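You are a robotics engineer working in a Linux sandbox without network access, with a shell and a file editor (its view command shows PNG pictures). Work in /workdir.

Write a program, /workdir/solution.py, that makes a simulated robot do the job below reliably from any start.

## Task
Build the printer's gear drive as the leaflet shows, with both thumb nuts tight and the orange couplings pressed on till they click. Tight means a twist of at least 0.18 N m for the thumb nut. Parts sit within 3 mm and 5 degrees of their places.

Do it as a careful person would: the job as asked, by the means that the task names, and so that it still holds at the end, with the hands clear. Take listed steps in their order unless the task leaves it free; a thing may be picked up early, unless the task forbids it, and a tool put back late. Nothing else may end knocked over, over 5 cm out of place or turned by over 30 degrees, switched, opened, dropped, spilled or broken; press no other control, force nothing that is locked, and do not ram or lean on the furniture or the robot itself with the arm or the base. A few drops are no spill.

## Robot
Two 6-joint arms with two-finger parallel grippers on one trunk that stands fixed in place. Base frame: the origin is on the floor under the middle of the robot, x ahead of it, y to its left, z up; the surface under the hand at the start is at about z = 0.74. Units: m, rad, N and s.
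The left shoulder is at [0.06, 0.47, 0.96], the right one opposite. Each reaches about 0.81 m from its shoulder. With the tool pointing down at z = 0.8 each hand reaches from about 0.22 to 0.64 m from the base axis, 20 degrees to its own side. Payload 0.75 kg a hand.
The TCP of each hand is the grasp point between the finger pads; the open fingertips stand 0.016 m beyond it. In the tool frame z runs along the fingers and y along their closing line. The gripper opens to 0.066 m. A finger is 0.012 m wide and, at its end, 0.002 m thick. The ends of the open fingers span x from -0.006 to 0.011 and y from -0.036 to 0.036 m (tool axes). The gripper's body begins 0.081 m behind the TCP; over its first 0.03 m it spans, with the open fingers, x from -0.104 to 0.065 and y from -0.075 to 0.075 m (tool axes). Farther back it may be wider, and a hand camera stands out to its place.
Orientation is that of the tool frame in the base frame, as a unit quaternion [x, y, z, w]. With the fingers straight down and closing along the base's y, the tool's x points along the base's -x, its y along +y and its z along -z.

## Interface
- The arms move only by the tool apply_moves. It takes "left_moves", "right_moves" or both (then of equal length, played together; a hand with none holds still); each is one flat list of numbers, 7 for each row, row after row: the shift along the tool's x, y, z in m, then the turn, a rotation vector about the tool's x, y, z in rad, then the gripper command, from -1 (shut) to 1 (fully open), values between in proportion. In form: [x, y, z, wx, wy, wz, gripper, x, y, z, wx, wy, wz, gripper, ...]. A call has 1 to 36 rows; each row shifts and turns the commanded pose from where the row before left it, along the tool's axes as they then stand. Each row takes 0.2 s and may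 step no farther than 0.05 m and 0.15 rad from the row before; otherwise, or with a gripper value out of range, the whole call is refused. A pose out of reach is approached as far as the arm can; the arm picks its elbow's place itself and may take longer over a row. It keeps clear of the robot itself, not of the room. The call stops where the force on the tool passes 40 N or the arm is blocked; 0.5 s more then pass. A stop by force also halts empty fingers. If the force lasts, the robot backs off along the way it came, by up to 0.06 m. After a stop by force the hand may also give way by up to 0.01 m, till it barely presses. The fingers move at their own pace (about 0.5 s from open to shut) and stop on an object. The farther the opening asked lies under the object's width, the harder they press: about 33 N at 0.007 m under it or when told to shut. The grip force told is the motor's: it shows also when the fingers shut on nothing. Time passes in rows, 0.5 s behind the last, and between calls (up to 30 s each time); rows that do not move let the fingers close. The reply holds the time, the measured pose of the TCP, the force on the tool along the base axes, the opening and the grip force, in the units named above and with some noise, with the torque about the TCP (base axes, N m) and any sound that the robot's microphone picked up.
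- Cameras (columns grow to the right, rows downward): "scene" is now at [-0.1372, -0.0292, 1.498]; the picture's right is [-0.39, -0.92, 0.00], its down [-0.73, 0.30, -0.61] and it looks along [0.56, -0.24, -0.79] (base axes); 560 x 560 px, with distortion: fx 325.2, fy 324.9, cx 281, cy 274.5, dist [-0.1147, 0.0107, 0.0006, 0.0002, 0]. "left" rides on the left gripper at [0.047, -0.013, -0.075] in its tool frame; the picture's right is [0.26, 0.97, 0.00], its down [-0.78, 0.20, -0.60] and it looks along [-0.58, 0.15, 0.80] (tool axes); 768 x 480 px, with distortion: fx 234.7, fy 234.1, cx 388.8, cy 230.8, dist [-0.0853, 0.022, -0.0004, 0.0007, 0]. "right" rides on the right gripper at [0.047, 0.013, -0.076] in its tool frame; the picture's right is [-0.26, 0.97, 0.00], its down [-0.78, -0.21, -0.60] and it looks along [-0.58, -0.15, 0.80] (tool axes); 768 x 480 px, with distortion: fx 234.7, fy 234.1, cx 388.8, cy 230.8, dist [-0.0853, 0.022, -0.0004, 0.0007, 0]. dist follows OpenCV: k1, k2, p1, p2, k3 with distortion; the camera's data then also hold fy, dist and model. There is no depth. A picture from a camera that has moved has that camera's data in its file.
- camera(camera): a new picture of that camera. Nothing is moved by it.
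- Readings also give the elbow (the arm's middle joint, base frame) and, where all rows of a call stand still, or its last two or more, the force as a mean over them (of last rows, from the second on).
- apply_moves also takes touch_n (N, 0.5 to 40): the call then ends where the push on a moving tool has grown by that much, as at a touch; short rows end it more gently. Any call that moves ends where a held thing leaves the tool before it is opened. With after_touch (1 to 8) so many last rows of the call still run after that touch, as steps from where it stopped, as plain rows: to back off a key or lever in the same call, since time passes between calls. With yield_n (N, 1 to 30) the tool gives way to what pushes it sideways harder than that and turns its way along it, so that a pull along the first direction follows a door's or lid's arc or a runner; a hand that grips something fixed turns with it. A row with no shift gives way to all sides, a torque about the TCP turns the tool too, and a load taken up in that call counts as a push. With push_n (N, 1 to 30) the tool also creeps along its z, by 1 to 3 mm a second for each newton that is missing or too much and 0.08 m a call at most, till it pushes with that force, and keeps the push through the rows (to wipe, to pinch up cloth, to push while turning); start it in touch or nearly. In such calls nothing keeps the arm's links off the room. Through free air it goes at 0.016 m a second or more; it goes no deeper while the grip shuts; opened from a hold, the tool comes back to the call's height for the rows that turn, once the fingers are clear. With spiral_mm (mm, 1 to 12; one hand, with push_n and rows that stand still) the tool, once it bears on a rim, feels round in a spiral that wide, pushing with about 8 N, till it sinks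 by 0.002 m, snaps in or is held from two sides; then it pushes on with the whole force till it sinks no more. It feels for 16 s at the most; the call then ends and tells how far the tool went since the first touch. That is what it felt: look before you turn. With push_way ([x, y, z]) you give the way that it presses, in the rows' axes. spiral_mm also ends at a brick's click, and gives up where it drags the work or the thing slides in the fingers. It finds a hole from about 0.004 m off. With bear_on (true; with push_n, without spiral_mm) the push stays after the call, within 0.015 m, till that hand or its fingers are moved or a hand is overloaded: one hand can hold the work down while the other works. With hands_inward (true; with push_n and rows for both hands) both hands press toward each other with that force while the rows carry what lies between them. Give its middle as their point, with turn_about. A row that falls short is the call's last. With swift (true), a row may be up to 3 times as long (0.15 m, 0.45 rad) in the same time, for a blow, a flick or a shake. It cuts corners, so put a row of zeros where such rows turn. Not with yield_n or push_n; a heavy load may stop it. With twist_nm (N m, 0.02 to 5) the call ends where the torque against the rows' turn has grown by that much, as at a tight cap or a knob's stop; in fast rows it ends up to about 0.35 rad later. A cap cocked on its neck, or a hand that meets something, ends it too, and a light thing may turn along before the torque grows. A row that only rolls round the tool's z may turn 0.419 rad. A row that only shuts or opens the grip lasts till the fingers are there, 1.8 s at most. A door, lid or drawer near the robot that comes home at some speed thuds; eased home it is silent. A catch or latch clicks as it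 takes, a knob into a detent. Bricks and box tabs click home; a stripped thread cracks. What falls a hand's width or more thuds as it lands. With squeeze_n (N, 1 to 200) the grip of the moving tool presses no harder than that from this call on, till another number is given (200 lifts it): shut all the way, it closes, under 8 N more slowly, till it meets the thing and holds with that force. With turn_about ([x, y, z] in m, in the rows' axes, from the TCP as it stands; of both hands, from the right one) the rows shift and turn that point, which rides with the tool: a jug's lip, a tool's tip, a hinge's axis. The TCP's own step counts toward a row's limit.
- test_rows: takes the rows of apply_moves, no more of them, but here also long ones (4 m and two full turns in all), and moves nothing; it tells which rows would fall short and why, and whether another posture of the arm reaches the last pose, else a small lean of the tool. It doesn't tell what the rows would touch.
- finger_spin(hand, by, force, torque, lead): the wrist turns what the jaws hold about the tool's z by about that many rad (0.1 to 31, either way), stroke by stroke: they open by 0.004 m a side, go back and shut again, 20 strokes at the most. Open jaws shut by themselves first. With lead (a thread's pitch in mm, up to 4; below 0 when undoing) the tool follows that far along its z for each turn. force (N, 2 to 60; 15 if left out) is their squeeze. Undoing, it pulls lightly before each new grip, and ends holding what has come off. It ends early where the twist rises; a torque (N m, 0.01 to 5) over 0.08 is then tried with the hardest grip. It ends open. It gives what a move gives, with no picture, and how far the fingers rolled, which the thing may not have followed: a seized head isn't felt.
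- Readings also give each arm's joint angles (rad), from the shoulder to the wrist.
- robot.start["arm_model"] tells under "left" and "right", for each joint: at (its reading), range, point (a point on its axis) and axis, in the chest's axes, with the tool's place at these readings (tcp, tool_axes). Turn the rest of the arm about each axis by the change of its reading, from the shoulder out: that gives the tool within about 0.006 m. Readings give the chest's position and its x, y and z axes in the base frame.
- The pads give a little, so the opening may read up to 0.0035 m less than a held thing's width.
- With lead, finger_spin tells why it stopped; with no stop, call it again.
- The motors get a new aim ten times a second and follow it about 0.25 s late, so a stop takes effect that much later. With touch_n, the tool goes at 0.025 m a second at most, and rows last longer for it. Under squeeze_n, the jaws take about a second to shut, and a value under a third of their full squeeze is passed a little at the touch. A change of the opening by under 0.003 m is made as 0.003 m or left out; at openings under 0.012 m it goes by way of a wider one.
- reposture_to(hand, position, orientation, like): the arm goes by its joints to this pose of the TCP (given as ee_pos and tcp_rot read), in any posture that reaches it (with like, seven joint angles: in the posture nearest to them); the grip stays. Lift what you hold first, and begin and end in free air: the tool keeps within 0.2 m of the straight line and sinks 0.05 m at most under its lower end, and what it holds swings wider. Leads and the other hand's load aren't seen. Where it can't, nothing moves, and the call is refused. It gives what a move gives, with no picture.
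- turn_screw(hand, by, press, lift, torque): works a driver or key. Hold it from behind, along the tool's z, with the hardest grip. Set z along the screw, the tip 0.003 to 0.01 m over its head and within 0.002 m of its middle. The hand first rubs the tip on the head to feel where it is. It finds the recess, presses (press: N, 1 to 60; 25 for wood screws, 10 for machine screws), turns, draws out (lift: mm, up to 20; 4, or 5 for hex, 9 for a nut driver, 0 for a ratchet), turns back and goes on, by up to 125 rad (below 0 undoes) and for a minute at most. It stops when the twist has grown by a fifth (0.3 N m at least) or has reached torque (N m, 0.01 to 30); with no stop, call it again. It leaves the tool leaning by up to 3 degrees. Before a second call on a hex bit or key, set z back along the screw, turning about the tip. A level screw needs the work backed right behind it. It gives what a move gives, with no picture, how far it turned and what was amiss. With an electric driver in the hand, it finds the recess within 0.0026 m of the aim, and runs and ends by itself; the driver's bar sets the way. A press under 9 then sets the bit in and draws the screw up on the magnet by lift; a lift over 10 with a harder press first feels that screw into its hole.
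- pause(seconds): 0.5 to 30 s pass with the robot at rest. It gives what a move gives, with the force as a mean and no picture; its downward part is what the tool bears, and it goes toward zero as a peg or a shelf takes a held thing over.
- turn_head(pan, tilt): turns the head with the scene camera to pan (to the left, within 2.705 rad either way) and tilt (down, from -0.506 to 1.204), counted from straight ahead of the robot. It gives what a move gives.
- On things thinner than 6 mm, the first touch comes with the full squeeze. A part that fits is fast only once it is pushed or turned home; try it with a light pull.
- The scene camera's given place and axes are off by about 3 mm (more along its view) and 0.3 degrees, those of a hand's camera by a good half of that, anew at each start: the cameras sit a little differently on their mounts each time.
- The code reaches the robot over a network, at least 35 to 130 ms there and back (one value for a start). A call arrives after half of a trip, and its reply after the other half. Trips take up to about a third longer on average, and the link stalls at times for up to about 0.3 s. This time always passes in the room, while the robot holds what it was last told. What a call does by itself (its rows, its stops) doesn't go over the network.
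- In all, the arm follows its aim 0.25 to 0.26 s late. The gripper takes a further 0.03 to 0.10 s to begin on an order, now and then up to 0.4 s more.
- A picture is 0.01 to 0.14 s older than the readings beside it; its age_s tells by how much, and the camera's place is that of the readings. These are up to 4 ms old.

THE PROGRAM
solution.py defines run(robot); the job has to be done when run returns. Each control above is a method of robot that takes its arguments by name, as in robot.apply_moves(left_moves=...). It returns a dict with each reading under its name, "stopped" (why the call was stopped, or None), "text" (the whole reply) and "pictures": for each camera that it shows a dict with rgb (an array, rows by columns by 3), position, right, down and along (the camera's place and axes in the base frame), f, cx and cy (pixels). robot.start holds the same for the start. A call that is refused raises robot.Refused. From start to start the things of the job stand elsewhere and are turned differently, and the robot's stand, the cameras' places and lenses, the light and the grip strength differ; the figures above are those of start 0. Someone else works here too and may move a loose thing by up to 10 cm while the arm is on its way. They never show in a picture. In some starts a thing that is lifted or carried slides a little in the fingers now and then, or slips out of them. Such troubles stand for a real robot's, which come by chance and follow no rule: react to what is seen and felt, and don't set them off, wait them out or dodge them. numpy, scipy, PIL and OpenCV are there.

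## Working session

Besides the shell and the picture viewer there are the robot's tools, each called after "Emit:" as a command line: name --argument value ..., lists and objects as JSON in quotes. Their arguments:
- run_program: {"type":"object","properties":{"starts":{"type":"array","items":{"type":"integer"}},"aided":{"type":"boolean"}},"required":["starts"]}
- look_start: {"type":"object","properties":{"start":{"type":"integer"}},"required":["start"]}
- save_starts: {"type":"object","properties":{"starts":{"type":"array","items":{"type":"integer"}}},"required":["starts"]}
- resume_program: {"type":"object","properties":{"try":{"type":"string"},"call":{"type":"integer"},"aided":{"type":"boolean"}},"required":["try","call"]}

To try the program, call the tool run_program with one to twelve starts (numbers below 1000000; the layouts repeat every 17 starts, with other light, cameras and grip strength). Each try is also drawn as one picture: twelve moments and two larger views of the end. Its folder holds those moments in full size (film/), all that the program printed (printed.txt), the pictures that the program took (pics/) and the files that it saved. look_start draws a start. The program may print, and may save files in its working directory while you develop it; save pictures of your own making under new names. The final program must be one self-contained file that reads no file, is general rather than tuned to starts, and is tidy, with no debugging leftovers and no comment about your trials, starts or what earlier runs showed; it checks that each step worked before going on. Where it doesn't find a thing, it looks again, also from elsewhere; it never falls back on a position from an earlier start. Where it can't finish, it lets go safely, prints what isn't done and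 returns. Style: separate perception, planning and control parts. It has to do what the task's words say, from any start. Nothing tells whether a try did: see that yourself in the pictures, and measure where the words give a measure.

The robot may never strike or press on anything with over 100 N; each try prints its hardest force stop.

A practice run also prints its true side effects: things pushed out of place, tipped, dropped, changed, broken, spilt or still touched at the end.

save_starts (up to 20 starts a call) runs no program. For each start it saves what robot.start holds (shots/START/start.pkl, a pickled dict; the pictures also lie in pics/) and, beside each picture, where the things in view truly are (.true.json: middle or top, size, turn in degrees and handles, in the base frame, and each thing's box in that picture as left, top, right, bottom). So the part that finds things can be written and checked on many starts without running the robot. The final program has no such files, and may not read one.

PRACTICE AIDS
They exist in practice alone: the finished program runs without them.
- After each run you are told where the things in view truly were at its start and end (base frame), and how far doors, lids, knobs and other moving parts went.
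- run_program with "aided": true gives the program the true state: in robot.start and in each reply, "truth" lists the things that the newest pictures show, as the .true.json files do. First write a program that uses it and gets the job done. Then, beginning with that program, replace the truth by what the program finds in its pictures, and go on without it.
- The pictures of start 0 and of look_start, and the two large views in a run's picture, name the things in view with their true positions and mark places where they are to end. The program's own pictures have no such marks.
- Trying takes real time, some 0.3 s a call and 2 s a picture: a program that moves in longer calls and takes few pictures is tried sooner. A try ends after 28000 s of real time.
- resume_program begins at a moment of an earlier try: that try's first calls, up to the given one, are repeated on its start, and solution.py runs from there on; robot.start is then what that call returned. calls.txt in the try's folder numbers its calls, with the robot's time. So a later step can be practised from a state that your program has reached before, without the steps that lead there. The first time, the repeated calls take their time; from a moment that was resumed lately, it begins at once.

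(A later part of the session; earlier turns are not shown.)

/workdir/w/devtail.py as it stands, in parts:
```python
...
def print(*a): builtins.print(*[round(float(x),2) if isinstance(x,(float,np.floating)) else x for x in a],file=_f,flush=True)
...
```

View /workdir/w/a.png

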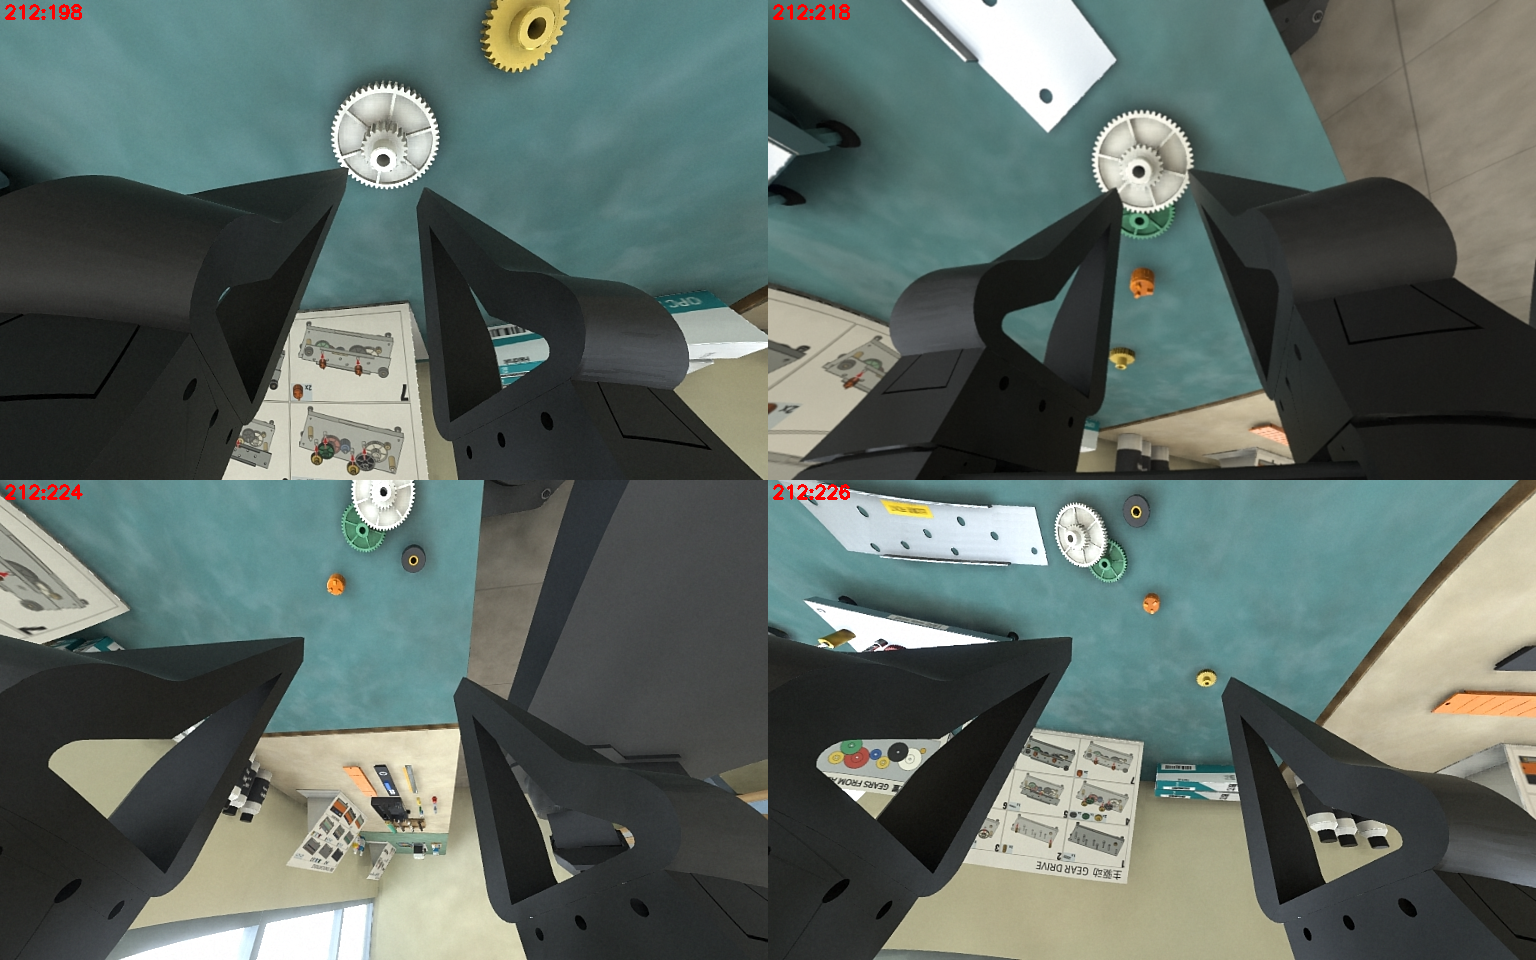

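```bash
cd /workdir; ls runs | wc -l; ls runs | cut -d_ -f1 | uniq -c | tr '\n' ' '; echo; cat runs/*/out.txt | grep -B1 '^TROUBLE' | grep -v '^TROUBLE\|^--' | sed 's/^[^:]*: //' | sed 's/[0-9]\+/N/g' | sort | uniq -c | sort -rn; grep -h '   put ' runs/019*/out.txt runs/022*/out.txt | python3 -c "
import sys,re,numpy as np
z=[[float(x) for x in re.findall(r'-?\d+\.?\d*',l)] for l in sys.stdin]
z=np.array(z);print(len(z),np.sort(z[:,4]).round(1))"
```

```text
67
      1 002       2 003       2 004       2 005       2 006       1 007       1 008       2 009       2 010       1 011       1 012       3 013       1 014       9 015       8 016       2 017       6 018      12 019       1 020       2 021       6 022 
     17 the right arm stopped in row N (right hand): the held thing left the tool; the commanded pose is now the measured one
     11 the thumb nut is not where it was seen
     10 the white gear is not where it was seen
      4 the hand does not get at the cover
      4 no orange coupling is in sight
      3 the yellow gear is not where it was seen
      3 the coupling of the green gear did not click
      3 the brass spacer has slid in the fingers
      3 no hand gets at the orange coupling
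      3 no blue gear is in sight
      2 the thumb nut at the pinion's end came off its stud
      2 the right arm stopped in row N (right hand): the force on the tool passed its limit at N N (the readings are from after the stop); the commanded pose is now the measured one
      2 the plate is not where it was
      2 the coupling of the black gear did not click
      2 the blue gear is not where it was seen
      1 the yellow gear has slid in the fingers
      1 the white gear has slid in the fingers
      1 the thumb nut has slid in the fingers
      1 the red gear is not where it was seen
      1 the red gear did not find its pin
      1 the orange coupling is not where it was seen
      1 the orange coupling has slid in the fingers
      1 the nut came off its stud
      1 the fingers met something above the thumb nut
      1 the fingers met something above the orange coupling
      1 the coupling of the green gear is not on its shaft
      1 the coupling of the black gear is not on its shaft
      1 the coupling of the black gear did not find its pin
      1 the black gear has slid in the fingers
128 [-19.4 -16.9  -7.1  -4.8  -2.5  -2.4  -2.3  -2.3  -2.2  -2.2  -2.2  -2.2
  -2.1  -1.9  -1.7  -1.7  -1.7  -1.7  -1.6  -1.6  -1.6  -1.6  -1.5  -1.5
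  -1.5  -1.4  -1.4  -1.4  -1.4  -1.3  -1.3  -1.3  -1.2  -1.2  -1.2  -1.2
  -1.2  -1.1  -1.   -1.   -0.9  -0.9  -0.9  -0.8  -0.8  -0.8  -0.8  -0.8
  -0.8  -0.8  -0.8  -0.7  -0.7  -0.7  -0.7  -0.7  -0.7  -0.7  -0.7  -0.7
  -0.6  -0.6  -0.5  -0.5  -0.5  -0.5  -0.5  -0.4  -0.4  -0.4  -0.4  -0.4
  -0.4  -0.4  -0.4  -0.4  -0.3  -0.3  -0.3  -0.3  -0.3  -0.2  -0.2  -0.2
  -0.2  -0.2  -0.2  -0.2  -0.2  -0.2  -0.1  -0.1  -0.1  -0.1  -0.1  -0.1
  -0.   -0.   -0.    0.    0.1   0.1   0.1   0.1   0.1   0.1   0.1   0.1
   0.2   0.2   0.2   0.2   0.2   0.3   0.3   0.3   0.4   0.5   0.5   0.6
   0.6   0.6   0.7   0.7   0.7   0.8   0.9   1.1]
```

```bash
cd /workdir; cat src/40_view.py; cat w/devtail.py
```

```text
# =============================================================================
# Perception: pictures, edges and the fitting of models to them
# =============================================================================

EDGE_NOISE = 0.7


class View:
    """A picture of a hand's camera. Its pose is that of the camera in the room."""

    def __init__(self, picture):
        self.rgb = np.ascontiguousarray(picture["rgb"])
        self.focal = np.array([picture["f"], picture.get("fy", picture["f"])])
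        self.centre = np.array([picture["cx"], picture["cy"]])
        self.distortion = np.array(picture.get("dist", np.zeros(5)), float)
        axes = nearest_rotation(np.transpose([picture["right"], picture["down"], picture["along"]]))
        self.read_pose = make_pose(picture["position"], axes)
        self.pose = self.read_pose
        self.joints = None
        self.smooth = cv2.GaussianBlur(self.rgb.astype(np.float32), (0, 0), 0.7)
        self.hidden = np.zeros(self.rgb.shape[:2], bool)

    @cached_property
    def tint(self):
        """For each pixel: red and blue against green, and brightness, as logarithms relative to the mat."""
        pixels = self.smooth[::4, ::4][~self.hidden[::4, ::4]]
        red, green, blue = pixels.T
        teal = (red < 0.92 * green) & (red > 0.55 * green) & (blue > 0.75 * green) & (blue < 1.2 * green) & (green > 45)
        mat = np.median(pixels[teal], axis=0) if teal.sum() > 200 else np.array([100.0, 130.0, 120.0])
        usual = np.array([75.0, 112.0, 105.0], np.float32)
        change = np.log(self.smooth * (usual / mat).astype(np.float32) + 10) - np.log(usual + 10)
        return np.dstack([change[..., 0] - change[..., 1], change[..., 2] - change[..., 1], change[..., 1]])

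    @cached_property
    def off_mat(self):
        """From 0 for a pixel of the mat, in light or shade, to 1 for one that surely is something else."""
        return np.clip(np.hypot(self.tint[..., 0], self.tint[..., 1]) / 0.2 - 0.15, 0, 1)

    def project(self, points):
        """The pixels of points that are given in the camera's frame."""
        depth = np.maximum(points[..., 2:], np.linalg.norm(points[..., :2], axis=-1, keepdims=True) / 2.4)
        x, y = np.moveaxis(points[..., :2] / np.maximum(depth, 1e-6), -1, 0)
        k1, k2, p1, p2, k3 = self.distortion
        r2 = x * x + y * y
        radial = 1 + r2 * (k1 + r2 * (k2 + r2 * k3))
        bent = np.stack([x * radial + 2 * p1 * x * y + p2 * (r2 + 2 * x * x),
                         y * radial + p1 * (r2 + 2 * y * y) + 2 * p2 * x * y], axis=-1)
        return bent * self.focal + self.centre

    def pixels_of(self, points):
        """The pixels of points that are given in the room's frame."""
        return self.project(transform(inverse(self.pose), points))

    def rays(self, pixels):
        matrix = np.array([[self.focal[0], 0, self.centre[0]], [0, self.focal[1], self.centre[1]], [0, 0, 1]])
        flat = cv2.undistortPointsIter(np.asarray(pixels, float).reshape(-1, 1, 2), matrix, self.distortion,
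                                       None, None, (cv2.TERM_CRITERIA_COUNT, 30, 0))[:, 0]
        return np.c_[flat, np.ones(len(flat))]

    def on_level(self, pixels, z):
        """Where the pixels' rays meet the level plane at that height."""
        rays = self.rays(pixels) @ self.pose[:3, :3].T
        reach = (z - self.pose[2, 3]) / np.minimum(rays[:, 2], -1e-3)
        return self.pose[:3, 3] + rays * reach[:, None]

    @staticmethod
    def sample(image, pixels, outside=np.nan):
        where = [pixels[..., 1], pixels[..., 0]]
        if image.ndim == 2:
            return ndimage.map_coordinates(image, where, order=1, cval=outside)
        return np.stack([ndimage.map_coordinates(image[..., k], where, order=1, cval=outside)
                         for k in range(image.shape[2])], axis=-1)

    def blocked(self, pixels, mask=None):
        """Which of the pixels lie outside the picture, behind the fingers or under the mask."""
        mask = self.hidden if mask is None else self.hidden | mask
        column, row = np.moveaxis(np.rint(pixels).astype(int), -1, 0)
        inside = (column >= 1) & (column < mask.shape[1] - 1) & (row >= 1) & (row < mask.shape[0] - 1)
        return ~inside | mask[np.where(inside, row, 0), np.where(inside, column, 0)]

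    def silhouette(self, solids, margin=0):
        """The mask of convex solids, each given by its corners in the camera's frame."""
        mask = np.zeros(self.hidden.shape, np.uint8)
        for corners in solids:
            if corners[:, 2].max() <= 0:
                continue
            if len(corners) <= 16:
                corners = ((corners[:, None] + corners[None]) / 2).reshape(-1, 3)
            outline = cv2.convexHull(np.rint(self.project(corners) * 8).astype(np.int32))
            cv2.fillConvexPoly(mask, outline, 1, shift=3)
        if margin:
            mask = cv2.dilate(mask, cv2.getStructuringElement(cv2.MORPH_ELLIPSE, (2 * margin + 1,) * 2))
        return mask > 0

    def mask_of(self, solids, margin=2):
        """The mask of convex solids, each given by its corners in the room's frame."""
        return self.silhouette([transform(inverse(self.pose), solid) for solid in solids], margin)


def finger_points(points, side, opening):
    """Points of one finger in the tool's frame."""
    return np.c_[points[:, 0], side * (opening / 2 + points[:, 1]), points[:, 2]]


def finger_solids(opening):
    return [finger_points(piece, side, opening) for side in (-1, 1) for piece in FINGER_PIECES]


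def image_normals(view, points, tangents, outward):
    """The pixels of outline points, and the outward normals of the outline there."""
    pixels = view.project(points)
    along = view.project(points + 1e-4 * tangents) - pixels
    normals = unit(np.c_[along[:, 1], -along[:, 0]] + 1e-12)
    sense = np.sign(((view.project(points + 1e-4 * outward) - pixels) * normals).sum(axis=1))
    return pixels, normals * sense[:, None]


def find_steps(view, image, pixels, normals, reach, least, mask=None):
    """Finds along each normal where the image falls, or its colour changes, most steeply.

    Gives the offsets and which of them are valid."""
    offsets = np.arange(-reach - 1.5, reach + 1.51, 0.5)
    probes = pixels[:, None] + offsets[None, :, None] * normals[:, None]
    profiles = view.sample(image, probes)
    profiles[view.blocked(probes, mask)] = np.nan
    fall = profiles[:, :-4] - profiles[:, 4:]
    fall = np.nan_to_num(fall if image.ndim == 2 else np.linalg.norm(fall, axis=2), nan=-1.0)
    best = np.clip(fall.argmax(axis=1), 1, fall.shape[1] - 2)
    before, peak, after = (fall[np.arange(len(best)), best + k] for k in (-1, 0, 1))
    valid = (peak > least) & (peak >= before) & (peak >= after) & (before > 0) & (after > 0)
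    fraction = 0.25 * (before - after) / np.minimum(before - 2 * peak + after, -1e-6)
    return offsets[best + 2] + np.where(valid, fraction, 0), valid


@dataclass
class Fit:
    """A model's pose in the camera's frame, and how well the picture bears it out."""
    pose: np.ndarray
    information: np.ndarray
    inliers: int
    expected: int

    @property
    def support(self):
        return self.inliers / max(self.expected, 1)


def solve_pose(view, pose, points, targets, normals, prior, prior_information, tolerance, swell):
    """Moves the pose till the model's points lie on the found edges. Twists count in the model's frame.

    All edges may lie outward or inward alike, by about the swell in pixels."""
    information, misses, common = np.zeros((6, 6)), np.zeros(len(points)), 0.0
    for turn in range(6):
        seen = transform(pose, points)
        pixels = view.project(seen)
        misses = ((pixels - targets) * normals).sum(axis=1)
        slopes = np.stack([((view.project(seen + 1e-5 * axis) - pixels) * normals).sum(axis=1) / 1e-5
                           for axis in pose[:3, :3].T], axis=1)
        jacobian = np.hstack([slopes, np.cross(points, slopes)])
        scale = tolerance * (2 if turn < 2 and swell else 1)
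        weights = 1 / (1 + ((misses - common) / scale) ** 2) ** 2 / EDGE_NOISE ** 2
        shares = weights * swell ** 2 / (weights.sum() * swell ** 2 + 1)
        common = shares @ misses
        misses = misses - common
        information = jacobian.T @ (weights[:, None] * (jacobian - shares @ jacobian))
        pull = jacobian.T @ (weights * misses) + prior_information @ to_twist(inverse(prior) @ pose)
        pose = pose @ from_twist(-np.linalg.solve(information + prior_information, pull))
    return pose, information, misses


def fit_outline(view, image, outline, guess, prior_information, reaches, least, mask=None, swell=0.0, prior=None):
    """Fits a model to the places where the image falls off outward, from coarse to fine.

    outline(pose) gives the model's edge points with their tangents and outward directions."""
    prior = guess if prior is None else prior
    fit = Fit(guess, np.zeros((6, 6)), 0, 0)
    for reach in reaches:
        points, tangents, outward = outline(fit.pose)
        axes = fit.pose[:3, :3].T
        pixels, normals = image_normals(view, transform(fit.pose, points), tangents @ axes, outward @ axes)
        in_sight = ~view.blocked(pixels, mask)
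        if in_sight.sum() < 6:
            return Fit(fit.pose, np.zeros((6, 6)), 0, int(in_sight.sum()))
        points, pixels, normals = points[in_sight], pixels[in_sight], normals[in_sight]
        offsets, valid = find_steps(view, image, pixels, normals, reach, least, mask)
        targets = pixels + offsets[:, None] * normals
        pose, information, misses = solve_pose(view, fit.pose, points[valid], targets[valid], normals[valid],
                                               prior, prior_information, max(0.8, reach / 2), swell)
        fit = Fit(pose, information, int((np.abs(misses) < 0.9).sum()), len(points))
    return fit


def spread_information(shift, turn):
    """The information matrix of independent errors of these sizes, each a number or one for each axis."""
    return np.diag(1 / np.r_[np.broadcast_to(shift, 3), np.broadcast_to(turn, 3)] ** 2)


def locate_fingers(views, mount, opening):
    """The camera's true pose in the tool's frame, from the fingers' edges in pictures of the open hand."""
    view = copy(views[0])
    view.hidden = np.zeros_like(view.hidden)
    grey = np.median([np.log(v.smooth.mean(axis=2) + 8) for v in views], axis=0)
    shares = np.linspace(0.1, 0.85, 12)[:, None]
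    points, tangents, outward = [], [], []
    for side in (-1, 1):
        corners = finger_points(FINGER_EDGE, side, opening)
        for start, end in zip(corners, corners[1:]):
            points.append(start + shares * (end - start))
            tangents.append(np.tile(unit(end - start), (len(shares), 1)))
            outward.append(unit(points[-1] - corners.mean(axis=0)))
    edge = [np.vstack(rows) for rows in (points, tangents, outward)]
    tool = inverse(mount)
    pixels, normals = image_normals(view, transform(tool, edge[0]), *(rows @ tool[:3, :3].T for rows in edge[1:]))

    def contrast(shift):
        moved = view.project(transform(tool, edge[0] + shift))
        step = view.sample(grey, moved + 2 * normals) - view.sample(grey, moved - 2 * normals)
        return np.clip(step, -0.5, 0.5).sum()

    steps = np.arange(-6, 6.1, 1.0) * MM
    guess = tool @ make_pose(max(box_corners(steps, steps, steps[::3]), key=contrast))
    fit = fit_outline(view, -grey, lambda pose: edge, guess, spread_information(3 * MM, 1e-5), (3, 2, 2), 0.08,
                      prior=tool)
    return inverse(fit.pose), fit.support
import pickle, builtins, time, traceback, base64, zlib
np.set_printoptions(precision=2,suppress=True,linewidth=200)
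_f=open('out.txt','w'); _calls=[0]; _marks={}
def print(*a): builtins.print(*[round(float(x),2) if isinstance(x,(float,np.floating)) else x for x in a],file=_f,flush=True)
class _Counted:
    def __init__(self,robot): self._r=robot; self.start=robot.start; self.Refused=robot.Refused
    def __getattr__(self,name):
        f=getattr(self._r,name)
        def call(**k):
            _calls[0]+=1; r=f(**k)
            if name=='camera': print('   #',_calls[0])
            if r.get('heard'): print('   HEARD',_calls[0],r.get('heard'))
            return r
        return call
def dev_layout(a):
    L=a.layout; print('layout',L.plate[:2,3]/MM,yaw_of(L.plate)/DEG,'cover',None if L.cover is None else (L.cover[:2,3]/MM,round(yaw_of(L.cover)/DEG,1)),len(L.parts),'parts, least weight',min([p.weight for p in L.parts]+[9]))
def dev_state(a,steps):
    L=a.layout
    arms={s:dict(aim=m.aim,lead=m.lead,sag=m.sag,grip=m.grip,cal={k:getattr(m.calibration,k) for k in('told_mount','finger_mount','values','prior','posterior')}) for s,m in a.arms.items()}
    return dict(call=_calls[0],done=len(a.steps())-len(steps),arms=arms,layout=L and dict(plate=L.plate,cover=L.cover,parts=[(p.kind.name,p.place) for p in L.parts],filled=[s.name for s in L.filled],covered=L.covered,foreign=L.foreign.astype(np.float16)))
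def dev_mark(a,steps):
    _marks[_calls[0]]=pickle.dumps(dev_state(a,steps)); pickle.dump(_marks,open('marks.pkl','wb')); print('MARK',_calls[0])
def dev_resume(a,robot,steps):
    for m in a.arms.values(): m.robot=_Counted(robot)
    globals()['DEV_FORCE']=11 if int(robot.start['left_ee_pos'][0]*1e4)%5==0 else 0
    if not RESUME: return steps[:LAST]
    st=pickle.loads(zlib.decompress(base64.b64decode(RESUME))); _calls[0]=st['call']
    for s,m in a.arms.items():
        d=st['arms'][s]; m.aim,m.lead,m.sag,m.grip=d['aim'],d['lead'],d['sag'],d['grip']
        for k,v in d['cal'].items(): setattr(m.calibration,k,v)
        m.calibration.adopt(m.calibration.values)
    d=st['layout']; KN={k.name:k for k in KINDS}; SN={s.name:s for s in ALL_SEATS}
    a.layout=Layout(d['plate'],d['cover'],[Part(KN[n],p) for n,p in d['parts']],[SN[n] for n in d['filled']],d['covered'],d['foreign'].astype(float))
    return steps[st['done']:LAST]
_run=run
def run(robot):
    try: _run(robot)
    except Exception: print(traceback.format_exc())

def dev_look(a,top):
    h=a.hold; v=h.arm.look(); keep=a.layout.plate
    try:
        if h.kind is COVER:
            p=h.pose; a.check_cover_hold(v); h.pose=p; return
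        pl=a.locate_plate(v); f=fit_held(v,h.kind,inverse(h.arm.calibration.mount)@h.pose)
        print('   devlook',f.inliers,f.expected,(inverse(pl@top)@v.pose@f.pose)[:3,3]/MM,h.offset_from(pl@top)/MM)
    except Trouble as t: print('   devlook',t)
    a.layout.plate=keep
def dev_plate(a,v,plate):
    f=fit_plate(v,inverse(v.pose)@plate,spread_information([.001,.001,.0005],[.003,.003,.005]),(4,3,2,2),a.clutter(v))
    print('   devplate',f.inliers,f.expected,to_twist(inverse(plate)@v.pose@f.pose)/MM)

DEV_FORCE=0
def dev_nut(a,nut):
    arm=a.hold.arm; v=arm.look(); f=fit_bore(v,NUT,inverse(v.pose)@nut,(8,5,3,2))
    print('   devnut',f.inliers,f.expected,(v.pose@f.pose-nut)[:3,3]/MM,(arm.calibration.mount@f.pose)[:3,3]/MM)
```

```bash
cd /workdir; grep -n -B6 -A3 'held thing left' runs/*/out.txt | grep -v '#' | cut -c1-230 | awk -F'[-:]' '{print}' | grep -A0 'held thing' | cut -c1-120
```

```text
runs/007_start0/out.txt:179:drag [-2.43 -0.24  8.93] [6.6 3.3 0.5] stopped in row 4 (right hand): the held thing left th
--
runs/019_start206/out.txt:362:thumb nut at the pinion's end: the right arm stopped in row 3 (right hand): the held thing
--
runs/019_start206/out.txt:415:thumb nut at the other end: the right arm stopped in row 6 (right hand): the held thing le
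--
runs/019_start207/out.txt:331:thumb nut at the pinion's end: the right arm stopped in row 8 (right hand): the held thing
--
runs/019_start207/out.txt:433:thumb nut at the other end: the right arm stopped in row 6 (right hand): the held thing le
--
runs/019_start209/out.txt:341:thumb nut at the pinion's end: the right arm stopped in row 6 (right hand): the held thing
--
runs/019_start210/out.txt:316:thumb nut at the pinion's end: the right arm stopped in row 6 (right hand): the held thing
--
runs/019_start210/out.txt:448:thumb nut at the other end: the right arm stopped in row 5 (right hand): the held thing le
--
runs/019_start211/out.txt:343:thumb nut at the pinion's end: the right arm stopped in row 6 (right hand): the held thing
--
runs/019_start212/out.txt:296:thumb nut at the pinion's end: the right arm stopped in row 6 (right hand): the held thing
--
runs/019_start214/out.txt:344:thumb nut at the pinion's end: the right arm stopped in row 7 (right hand): the held thing
--
runs/019_start215/out.txt:426:thumb nut at the pinion's end: the right arm stopped in row 8 (right hand): the held thing
--
runs/019_start215/out.txt:562:thumb nut at the other end: the right arm stopped in row 7 (right hand): the held thing le
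--
runs/019_start216/out.txt:64:bringing the plate within reach: the right arm stopped in row 1 (right hand): the held thin
--
runs/019_start216/out.txt:356:thumb nut at the pinion's end: the right arm stopped in row 7 (right hand): the held thing
--
runs/019_start216/out.txt:478:thumb nut at the other end: the right arm stopped in row 6 (right hand): the held thing le
--
runs/019_start216/out.txt:520:thumb nut at the other end: the right arm stopped in row 7 (right hand): the held thing le
--
runs/019_start220/out.txt:460:thumb nut at the other end: the right arm stopped in row 6 (right hand): the held thing le
```

```bash
cd /workdir; grep -n '   put .*-19\.4\|   put .*-16\.9\|   put .* -4\.[78][0-9]*\] \[' runs/019*/out.txt runs/022*/out.txt | cut -c1-200; awk '/^coupling of the black gear [0-9]/{f=1} f' runs/022_start213/out.txt | grep -v '^   #' | cut -c1-150 | grep -v 'plate\|locate\|  at \|shut\|held\|hold' | tail -75
```

```text
runs/019_start207/out.txt:242:   put [390.49 -21.04] [-1.44  1.07 -4.77] [-9.7 14.4  0.8] 11.0
runs/019_start215/out.txt:145:   put [371.26  -4.84] [-1.74 -1.51 -2.15] [-11.5 -18.9   6.5] 12.3
      lo [-1.32  0.24  8.15] 4.89 [ 2.8  5.6 10.5]
      lo [-1.7   0.13  8.08] 7.32 [ 2.6  4.8 11.8]
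   press [ 3.28  2.49 23.47] [ 4.3  7.4 16. ] 
   press [ 3.25  1.38 22.81] [ 0.6  1.9 17.5] 
   HEARD 896 snap
   press [ 3.15 -0.41 18.45] [ 5.5  7.2 18.3] snap
MARK 900
coupling of the green gear 1126.0
 pick left orange coupling [328.27 307.08] -31.07 0.0 79.26 1044.5
   put [271.72  45.78] [ 0.26 -0.86  0.6 ] [1.  0.7 4.4] 19.0
 pick right orange coupling [269.79  50.94] 58.3 0.0 14.15 1130.3
      lo [-0.8   1.1   6.24] 1.47 [0.8 0.2 3.9]
      lo [-2.14  0.36  4.21] 1.94 [2.3 2.4 4.8]
      lo [-0.53  0.42  1.95] 2.18 [1.8 2.5 4.9]
      lo [-0.26  0.11  0.19] 2.92 [-1.4 -1.6  5.7]
      lo [-0.27  0.12  0.06] 5.29 [ 0.1  0.  11.9]
      lo [-0.3   0.25 -0.06] 7.67 [-0.1 -0.6 16. ]
   feel [-0.3   0.25 -0.06] [-0.1 -0.6 16. ]
      lo [0.84 1.24 5.91] 0.0 [1.1 0.7 3. ]
      lo [0.17 0.33 3.16] 0.0 [1.1 0.1 4.6]
      lo [-0.31  0.83  1.4 ] 0.74 [1.2 0.3 3.9]
      lo [ 0.33  0.29 -0.7 ] 1.14 [2.  0.9 5.6]
      lo [ 0.05  0.12 -1.62] 2.72 [1.1 0.6 7.7]
      lo [ 0.05  0.16 -3.04] 3.8 [-2.  -3.4  9.3]
      lo [-0.03  0.15 -3.96] 4.84 [-2.8 -4.1 10.3]
      lo [-0.04  0.27 -4.45] 5.39 [-2.6 -3.4 12.4]
   engage [-0.04  0.27 -4.45] [-2.6 -3.4 12.4]
   press [ 2.81 -0.21 13.  ] [-1.8 -1.9 14.5] 
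coupling of the green gear: the coupling of the green gear did not click
TROUBLE 1188.1
   put [271.91  52.74] [-0.82 -0.39 -0.39] [ -3.  -12.1   3.3] 18.5
layout [ 372.89 -129.2 ] -92.72 cover None 1 parts, least weight 0.41
coupling of the green gear 1247.6
 pick right orange coupling [271.11  51.15] 58.18 0.0 15.52 1249.8
      lo [-0.46  0.34  4.03] 0.86 [-2.2 -2.4  4.2]
      lo [-0.08  0.18  1.39] 0.73 [-2.6 -2.9  3.4]
      lo [-0.42  0.35  0.66] 2.49 [-1.3 -2.3  8.3]
      lo [-1.08  1.11  0.44] 4.78 [-2.3 -2.6 13.1]
      lo [-1.08  1.11  0.44] 7.28 [-0.2 -0.5 16.3]
   feel [-1.08  1.11  0.44] [-0.2 -0.5 16.3]
      lo [-0.65  0.02  6.63] 0.0 [1.  1.9 4.4]
      lo [0.93 0.38 3.2 ] 0.0 [1.8 2.1 4.8]
      lo [-0.04 -0.28  1.18] 0.48 [2.5 1.6 4.9]
      lo [ 0.03 -0.32 -0.39] 1.41 [0.8 1.9 6.6]
      lo [ 0.2  -0.19 -2.26] 2.03 [-1.9 -1.6  8.4]
      lo [ 0.02 -0.35 -3.2 ] 3.6 [-0.2  1.  10.9]
      lo [ 0.15 -0.35 -4.5 ] 4.1 [-1.2  0.2 14.1]
   engage [ 0.15 -0.35 -4.5 ] [-1.2  0.2 14.1]
   press [ 4.55  0.16 14.06] [ 0.5  0.5 16.6] 
      lo [ 0.4   2.18 13.31] 0.0 [2.6 1.8 4.8]
      lo [-0.26  0.57 11.67] 0.87 [1.7 0.8 4.6]
      lo [ 0.38 -0.85  8.73] 0.42 [1.7 1.5 4.1]
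      lo [ 0.38 -0.75  8.23] 2.43 [-2.6 -2.2  8.1]
      lo [-1.09 -0.6   8.31] 5.0 [-4.  -3.3 12. ]
      lo [-2.48 -0.36  7.64] 6.84 [-5.1 -3.  16.3]
      lo [-2.81 -0.24  7.52] 9.21 [-2.2  0.  21.4]
   press [ 3.33  2.63 22.98] [-6.3 -3.2 23.4] 
   press [ 3.22  2.64 22.88] [-2.7 -1.  26.3] 
   press [ 3.13  2.92 22.89] [-4.1 -2.9 30.6] 
   press [ 3.13  2.91 22.8 ] [ 0.2  1.2 34.8] 
coupling of the green gear: the coupling of the green gear did not click
TROUBLE 1296.4
   search orange coupling [688. -44.] 0.05
layout [ 373.19 -129.38] -92.67 cover None 0 parts, least weight 9
coupling of the green gear 1341.9
      lo [-0.05  0.56 13.52] 0.08 [1.  0.4 4.5]
      lo [-0.25  0.88 11.74] 0.81 [1.5 1.7 4.9]
      lo [-0.15 -0.4   9.51] 1.08 [1.7 2.9 4.8]
      lo [-1.01 -0.    8.31] 2.38 [ 4.9  4.6 10.8]
      lo [-2.    0.12  8.  ] 4.57 [ 4.   5.4 12.4]
      lo [-1.73 -0.02  7.69] 6.75 [ 3.4  5.2 15.4]
      lo [-1.92 -0.25  7.25] 8.82 [ 3.6  4.4 15.5]
   HEARD 1081 snap
   press [ 2.95 -0.8  18.93] [ 1.8  3.4 14.4] snap
MARK 1086
```

```bash
cd /workdir; grep -h '   feel' runs/022*/out.txt | cut -c1-70 | paste - - ; echo; grep -h '   pushed' runs/022*/out.txt; grep -h -A12 '   pushed' runs/022*/out.txt | grep '   cover' ; for r in runs/022*; do echo $r $(grep -c devlook $r/out.txt) $(grep -c '   mesh' $r/out.txt) $(grep -c '   stroke' $r/out.txt) $(tail -3 $r/calls.txt | head -1); done; grep -h -B1 -A3 devlook runs/022*/out.txt | grep 'engage\|devlook' | cut -c1-120
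```

```text
   feel [ 0.37 -1.9  -1.19] [ 0.4 -1.  19.3]	   feel [ 0.53 -1.27 -1.33] [-0.3  0.  14.8]
   feel [ 0.44 -1.58 -0.87] [ 5.5  1.9 13.8]	   feel [ 0.92 -1.08 -1.5 ] [ 5.6  3.9 14.8]
   feel [ 0.3  -1.62  0.89] [-1.9 -1.4 14.8]	   feel [ 0.85 -1.44 -1.47] [ 0.2  1.1 16.2]
   feel [-0.13 -1.37  0.41] [ 5.   3.  15.2]	   feel [ 0.01 -0.77 -0.9 ] [-10.1  -8.   12.2]
   feel [-0.82  0.49 -0.48] [-7.6 -9.6 11.4]	   feel [-1.45  1.03  0.32] [-1.2 -0.3 18.6]
   feel [ 0.07  1.53 -1.56] [ 0.3 -0.7 12.8]	   feel [ 0.02 -0.01 -1.23] [-1.3 -1.9 15.2]
   feel [-0.3   0.25 -0.06] [-0.1 -0.6 16. ]	   feel [-1.08  1.11  0.44] [-0.2 -0.5 16.3]
   feel [-1.03  1.25 -0.37] [10.2  7.3 11.3]	   feel [-0.71  2.18  0.39] [ 1.3 -0.1 16.7]
   feel [-1.75  0.61 -0.73] [ 6.1  6.  14. ]	   feel [0.95 0.31 0.17] [ 2.5  0.6 16. ]
   feel [-1.02  0.9  -0.45] [-10.7  -8.    7.8]	   feel [-0.97  1.79 -1.19] [-8.7 -2.8 19.7]
   feel [-1.15  0.85 -1.16] [-2.5 -1.9 14.4]	   feel [-1.57  1.55 -1.69] [ 1.9  1.9 15. ]

   pushed [ 0.31 -0.58  2.15 -8.1  -3.52 -0.36] [ 5.5  4.3 15.5]
   pushed [ 0.   -0.46  2.83 -3.   -0.93 -0.84] [ 2.4  0.9 18.9]
   pushed [-0.16 -0.62 -0.05 -5.08 -2.6   0.05] [-6.1 -6.5 11.6]
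   pushed [ 1.04  0.47  2.86 -1.75 -1.14 -0.4 ] [-11.5  -8.3  17.3]
   pushed [-0.3   0.42  1.82  1.86  3.38 -0.34] [-6.8 -3.5 13.1]
   cover 149 159 [-0.3  -0.2   0.3   4.09  2.58  0.54]
   cover 140 151 [-0.17  0.14  0.66  5.39  1.76  2.17]
   cover 141 159 [-0.31  0.38  0.68 -2.95  3.85  1.03]
   cover 141 157 [ 0.7  -0.11  0.86  0.25 -0.09 -0.4 ]
   cover 143 149 [-1.04  0.63  2.02  2.04  3.98  0.4 ]
runs/022_start200 0 1 16 679 815.5 s apply_moves
runs/022_start207 1 1 16 843 1093.4 s apply_moves
runs/022_start212 0 1 0 365 528.2 s apply_moves
runs/022_start213 4 0 16 1084 1356.4 s apply_moves
runs/022_start215 0 2 16 787 982.4 s apply_moves
runs/022_start216 1 0 16 855 981.8 s apply_moves
   devlook 18 20 [ 1.62 -1.79 -1.03] [ 1.59 -1.73 -1.03]
   devlook 20 20 [-1.81  2.09  0.81] [-1.69  1.96  0.81]
   devlook 19 19 [-0.71  2.37 -0.75] [-0.63  2.13 -0.75]
   devlook 24 24 [-0.49  0.32 -0.47] [-0.49  0.4  -0.47]
   devlook 24 24 [-0.74  2.12 -0.26] [-0.76  2.04 -0.26]
   devlook 23 26 [-1.96  0.51 -0.22] [-1.93  0.61 -0.22]
```

```bash
cd /workdir; grep -n -B2 '   put .* -1[69]\.[0-9 ]*\] \[' runs/019*/out.txt runs/022*/out.txt | cut -c1-200; cat src/42_sheets.py | sed -n 1,96p; cat w/build.py w/sum.py
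```

```text
runs/019_start206/out.txt-502-   at [ 1.33 -1.45 -2.61 -4.79 -2.43 -1.7 ] [-5.5 -7.1  1.6]
runs/019_start206/out.txt-503-   shut 19.0
runs/019_start206/out.txt:504:   put [390.01 -16.63] [-0.95 -0.58 -0.07] [10.7 13.5 -6.6] 18.7
--
runs/019_start207/out.txt-170-   at [-0.08 -0.55  0.17 -1.11  2.33  0.98] [-8.2  8.8  3. ]
runs/019_start207/out.txt-171-   shut 11.2
runs/019_start207/out.txt:172:   put [392.02 -19.88] [-0.98 -0.32 -0.36] [-1.6  1.7  2.3] 11.2
--
runs/019_start215/out.txt-66-spacer at the pinion's end: the brass spacer has slid in the fingers
runs/019_start215/out.txt-67-TROUBLE 159.8
runs/019_start215/out.txt:68:   put [ 604.59 -363.13] [ -1.35   0.73 -16.89] [19.6  3.6  2.3] 12.3
--
runs/022_start207/out.txt-99-spacer at the other end: the brass spacer has slid in the fingers
runs/022_start207/out.txt-100-TROUBLE 217.4
runs/022_start207/out.txt:101:   put [272.76  38.84] [ -0.22  -1.76 -19.35] [2.9 5.7 0. ] 12.1
--
runs/022_start216/out.txt-435-   at [-0.23  0.12  0.14  3.12 -3.12  0.6 ] [10.2 -8.8 -4.1]
runs/022_start216/out.txt-436-   shut 24.8
runs/022_start216/out.txt:437:   put [399.16 -16.2 ] [ 0.19  0.15 -1.03] [-8.9  9.   4.1] 24.8
# ---- the plate and the cover

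GRID_STEP = 4 * MM
GRID = np.dstack(np.meshgrid(np.arange(0.10, 0.86, GRID_STEP), np.arange(-0.90, 0.48, GRID_STEP), indexing="ij"))


def from_above(view, image, z, mask=None):
    """The image's value at each cell of the grid at that height, and nan where the cell isn't well seen."""
    points = np.dstack([GRID, np.full(GRID.shape[:2], z)])
    pixels, sight = view.pixels_of(points), points - view.pose[:3, 3]
    seen = ~view.blocked(pixels, mask) & (np.hypot(sight[..., 0], sight[..., 1]) < -2.2 * sight[..., 2])
    return np.where(seen, view.sample(image, pixels, 0), np.nan)


def find_sheet(views, half, z, avoid=None):
    """The rough pose of a level rectangle with mat all round it, up to half a turn, or None."""
    layers = np.array([from_above(view, view.off_mat, z) for view in views])
    evidence = np.nansum(2 * layers - 1, axis=0) / np.maximum(np.isfinite(layers).sum(axis=0), 1)
    if avoid is not None:
        evidence[avoid] = np.minimum(evidence[avoid], 0)
    reach = int(np.hypot(*half) / GRID_STEP) + 6
    cells = np.dstack(np.mgrid[-reach:reach + 1, -reach:reach + 1]) * GRID_STEP
    best_score, best = 1.05, None
    for yaw in np.arange(0, np.pi, 3 * DEG):
        beyond = (np.abs(cells @ rotation(UP * yaw)[:2, :2]) - half).max(axis=2)
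        inside, ring = beyond < -2 * MM, (beyond > 4 * MM) & (beyond < 18 * MM)
        scores = cv2.filter2D(evidence, -1, inside / inside.sum() - ring / ring.sum(), borderType=cv2.BORDER_CONSTANT)
        cell = np.unravel_index(scores.argmax(), scores.shape)
        if scores[cell] > best_score:
            best_score, best = scores[cell], level_pose(*GRID[cell], z, yaw)
    return best


def turned_to_mark(views, pose, mark):
    """The pose, or the one half a turn from it, whichever has something yellow at the mark. None if unclear."""
    poses = [pose, pose @ level_pose(0, 0, 0, np.pi)]
    patch = mark + np.vstack([circle(8) * 2.5 * MM, circle(8) * 4.5 * MM])
    yellowness = []
    for option in poses:
        seen = [(view, view.pixels_of(transform(option, patch))) for view in views]
        values = [-view.sample(view.tint[..., 1], pixels).mean() for view, pixels in seen
                  if not view.blocked(pixels).any()]
        yellowness.append(np.median(values) if values else 0.0)
    return poses[int(np.argmax(yellowness))] if abs(yellowness[0] - yellowness[1]) > 0.12 else None


def rectangle_outline(half, step=2 * MM):
    points, outward = [], []
    for axis in (0, 1):
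        for side in (-1, 1):
            for place in np.arange(step - half[1 - axis], half[1 - axis] - step / 2, step):
                point, normal = np.array([place, place, 0.0]), np.zeros(3)
                point[axis], normal[axis] = side * half[axis], side
                points.append(point)
                outward.append(normal)
    return np.array(points), np.cross(UP, outward), np.array(outward)


def cover_outline():
    """The edges of the cover's ends, where it has no flanges, and the rims of its holes."""
    points, _, outward = rectangle_outline(COVER_HALF)
    ends = np.abs(points[:, 0]) > FLANGE_HALF_LENGTH + 15 * MM
    ring = circle(14)
    points = np.vstack([points[ends]] + [np.r_[seat.place, 0] * MM + ring * 3.8 * MM for seat in PINNED_SEATS])
    outward = np.vstack([outward[ends]] + [-ring] * len(PINNED_SEATS))
    return points, np.cross(UP, outward), outward


PLATE_OUTLINE = rectangle_outline(PLATE_HALF)
COVER_OUTLINE = cover_outline()


def fit_plate(view, guess, prior_information, reaches, mask=None):
    """The plate's pose in the camera's frame. Its bare metal stands out from the mat by its red."""
    return fit_outline(view, view.smooth[..., 0], lambda pose: PLATE_OUTLINE, guess, prior_information,
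                       reaches, 6, mask)


def fit_cover(view, guess, prior_information, reaches, mask=None):
    return fit_outline(view, view.smooth[..., 0], lambda pose: COVER_OUTLINE, guess, prior_information,
                       reaches, 6, mask, swell=0.5)


def sheet_solid(pose, half, low, top):
    return transform(pose, box_corners((-half[0], half[0]), (-half[1], half[1]), (low, top)))


def cover_solids(pose):
    return [sheet_solid(pose, COVER_HALF, -COVER_THICKNESS, 0),
            sheet_solid(pose, (FLANGE_HALF_LENGTH, COVER_HALF[1]), 0, FLANGE_HEIGHT)]


def sheet_distance(pose, half, points):
    """How far level points lie outside a rectangle; below zero inside it."""
    beyond = np.abs((points[..., :2] - pose[:2, 3]) @ pose[:2, :2]) - half
    return np.linalg.norm(np.maximum(beyond, 0), axis=-1) + np.minimum(beyond.max(axis=-1), 0)
"""build.py final | build.py [resume=RUN:CALL] [last=N] [extra files]"""
import glob,sys,pickle,base64,zlib,re
text='\n\n\n'.join(open(f).read().strip('\n') for f in sorted(glob.glob('/workdir/src/*.py')))+'\n'
clean=''.join(l for l in text.splitlines(True) if not l.rstrip().endswith('# dev'))
open('/workdir/w/lib.py','w').write(clean); open('/workdir/w/libd.py','w').write(text)
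opt=dict(a.split('=') for a in sys.argv[1:] if '=' in a); files=[a for a in sys.argv[1:] if a.endswith('.py')]
if 'final' in sys.argv: out=clean
else:
    blob=''
    if 'resume' in opt:
        r,c=opt['resume'].split(':'); blob=base64.b64encode(zlib.compress(pickle.load(open(f'/workdir/runs/{r}/marks.pkl','rb'))[int(c)])).decode()
    out=text+f'\n\nRESUME={blob!r}\nLAST={opt.get("last",None)}\n'+open('/workdir/w/devtail.py').read()+''.join('\n\n'+open(f).read() for f in files)
open('/workdir/solution.py','w').write(out); compile(out,'solution.py','exec')
import sys,glob,re
for d in sorted(glob.glob(f'/workdir/runs/{sys.argv[1]}_*')):
    try: L=open(d+'/out.txt').read().split('\n')
    except Exception: L=open(d+'/printed.txt').read().split('\n')
    call='0'; out=[]
    for i,l in enumerate(L):
        if l.startswith('   #'): call=l.split()[1]
        if (re.match(r'^[a-zA-Z].*: ',l) or 'Error' in l) or ('HEARD' in l and 'snap' not in l): out.append(f'  @{call} L{i+1} '+l.strip()[:170])
    print(d.split('/')[-1], 'snaps',sum('HEARD' in l and 'snap' in l for l in L), [l for l in L if l.startswith('MARK')][-1:]); 
    if out: print('\n'.join(out))
```

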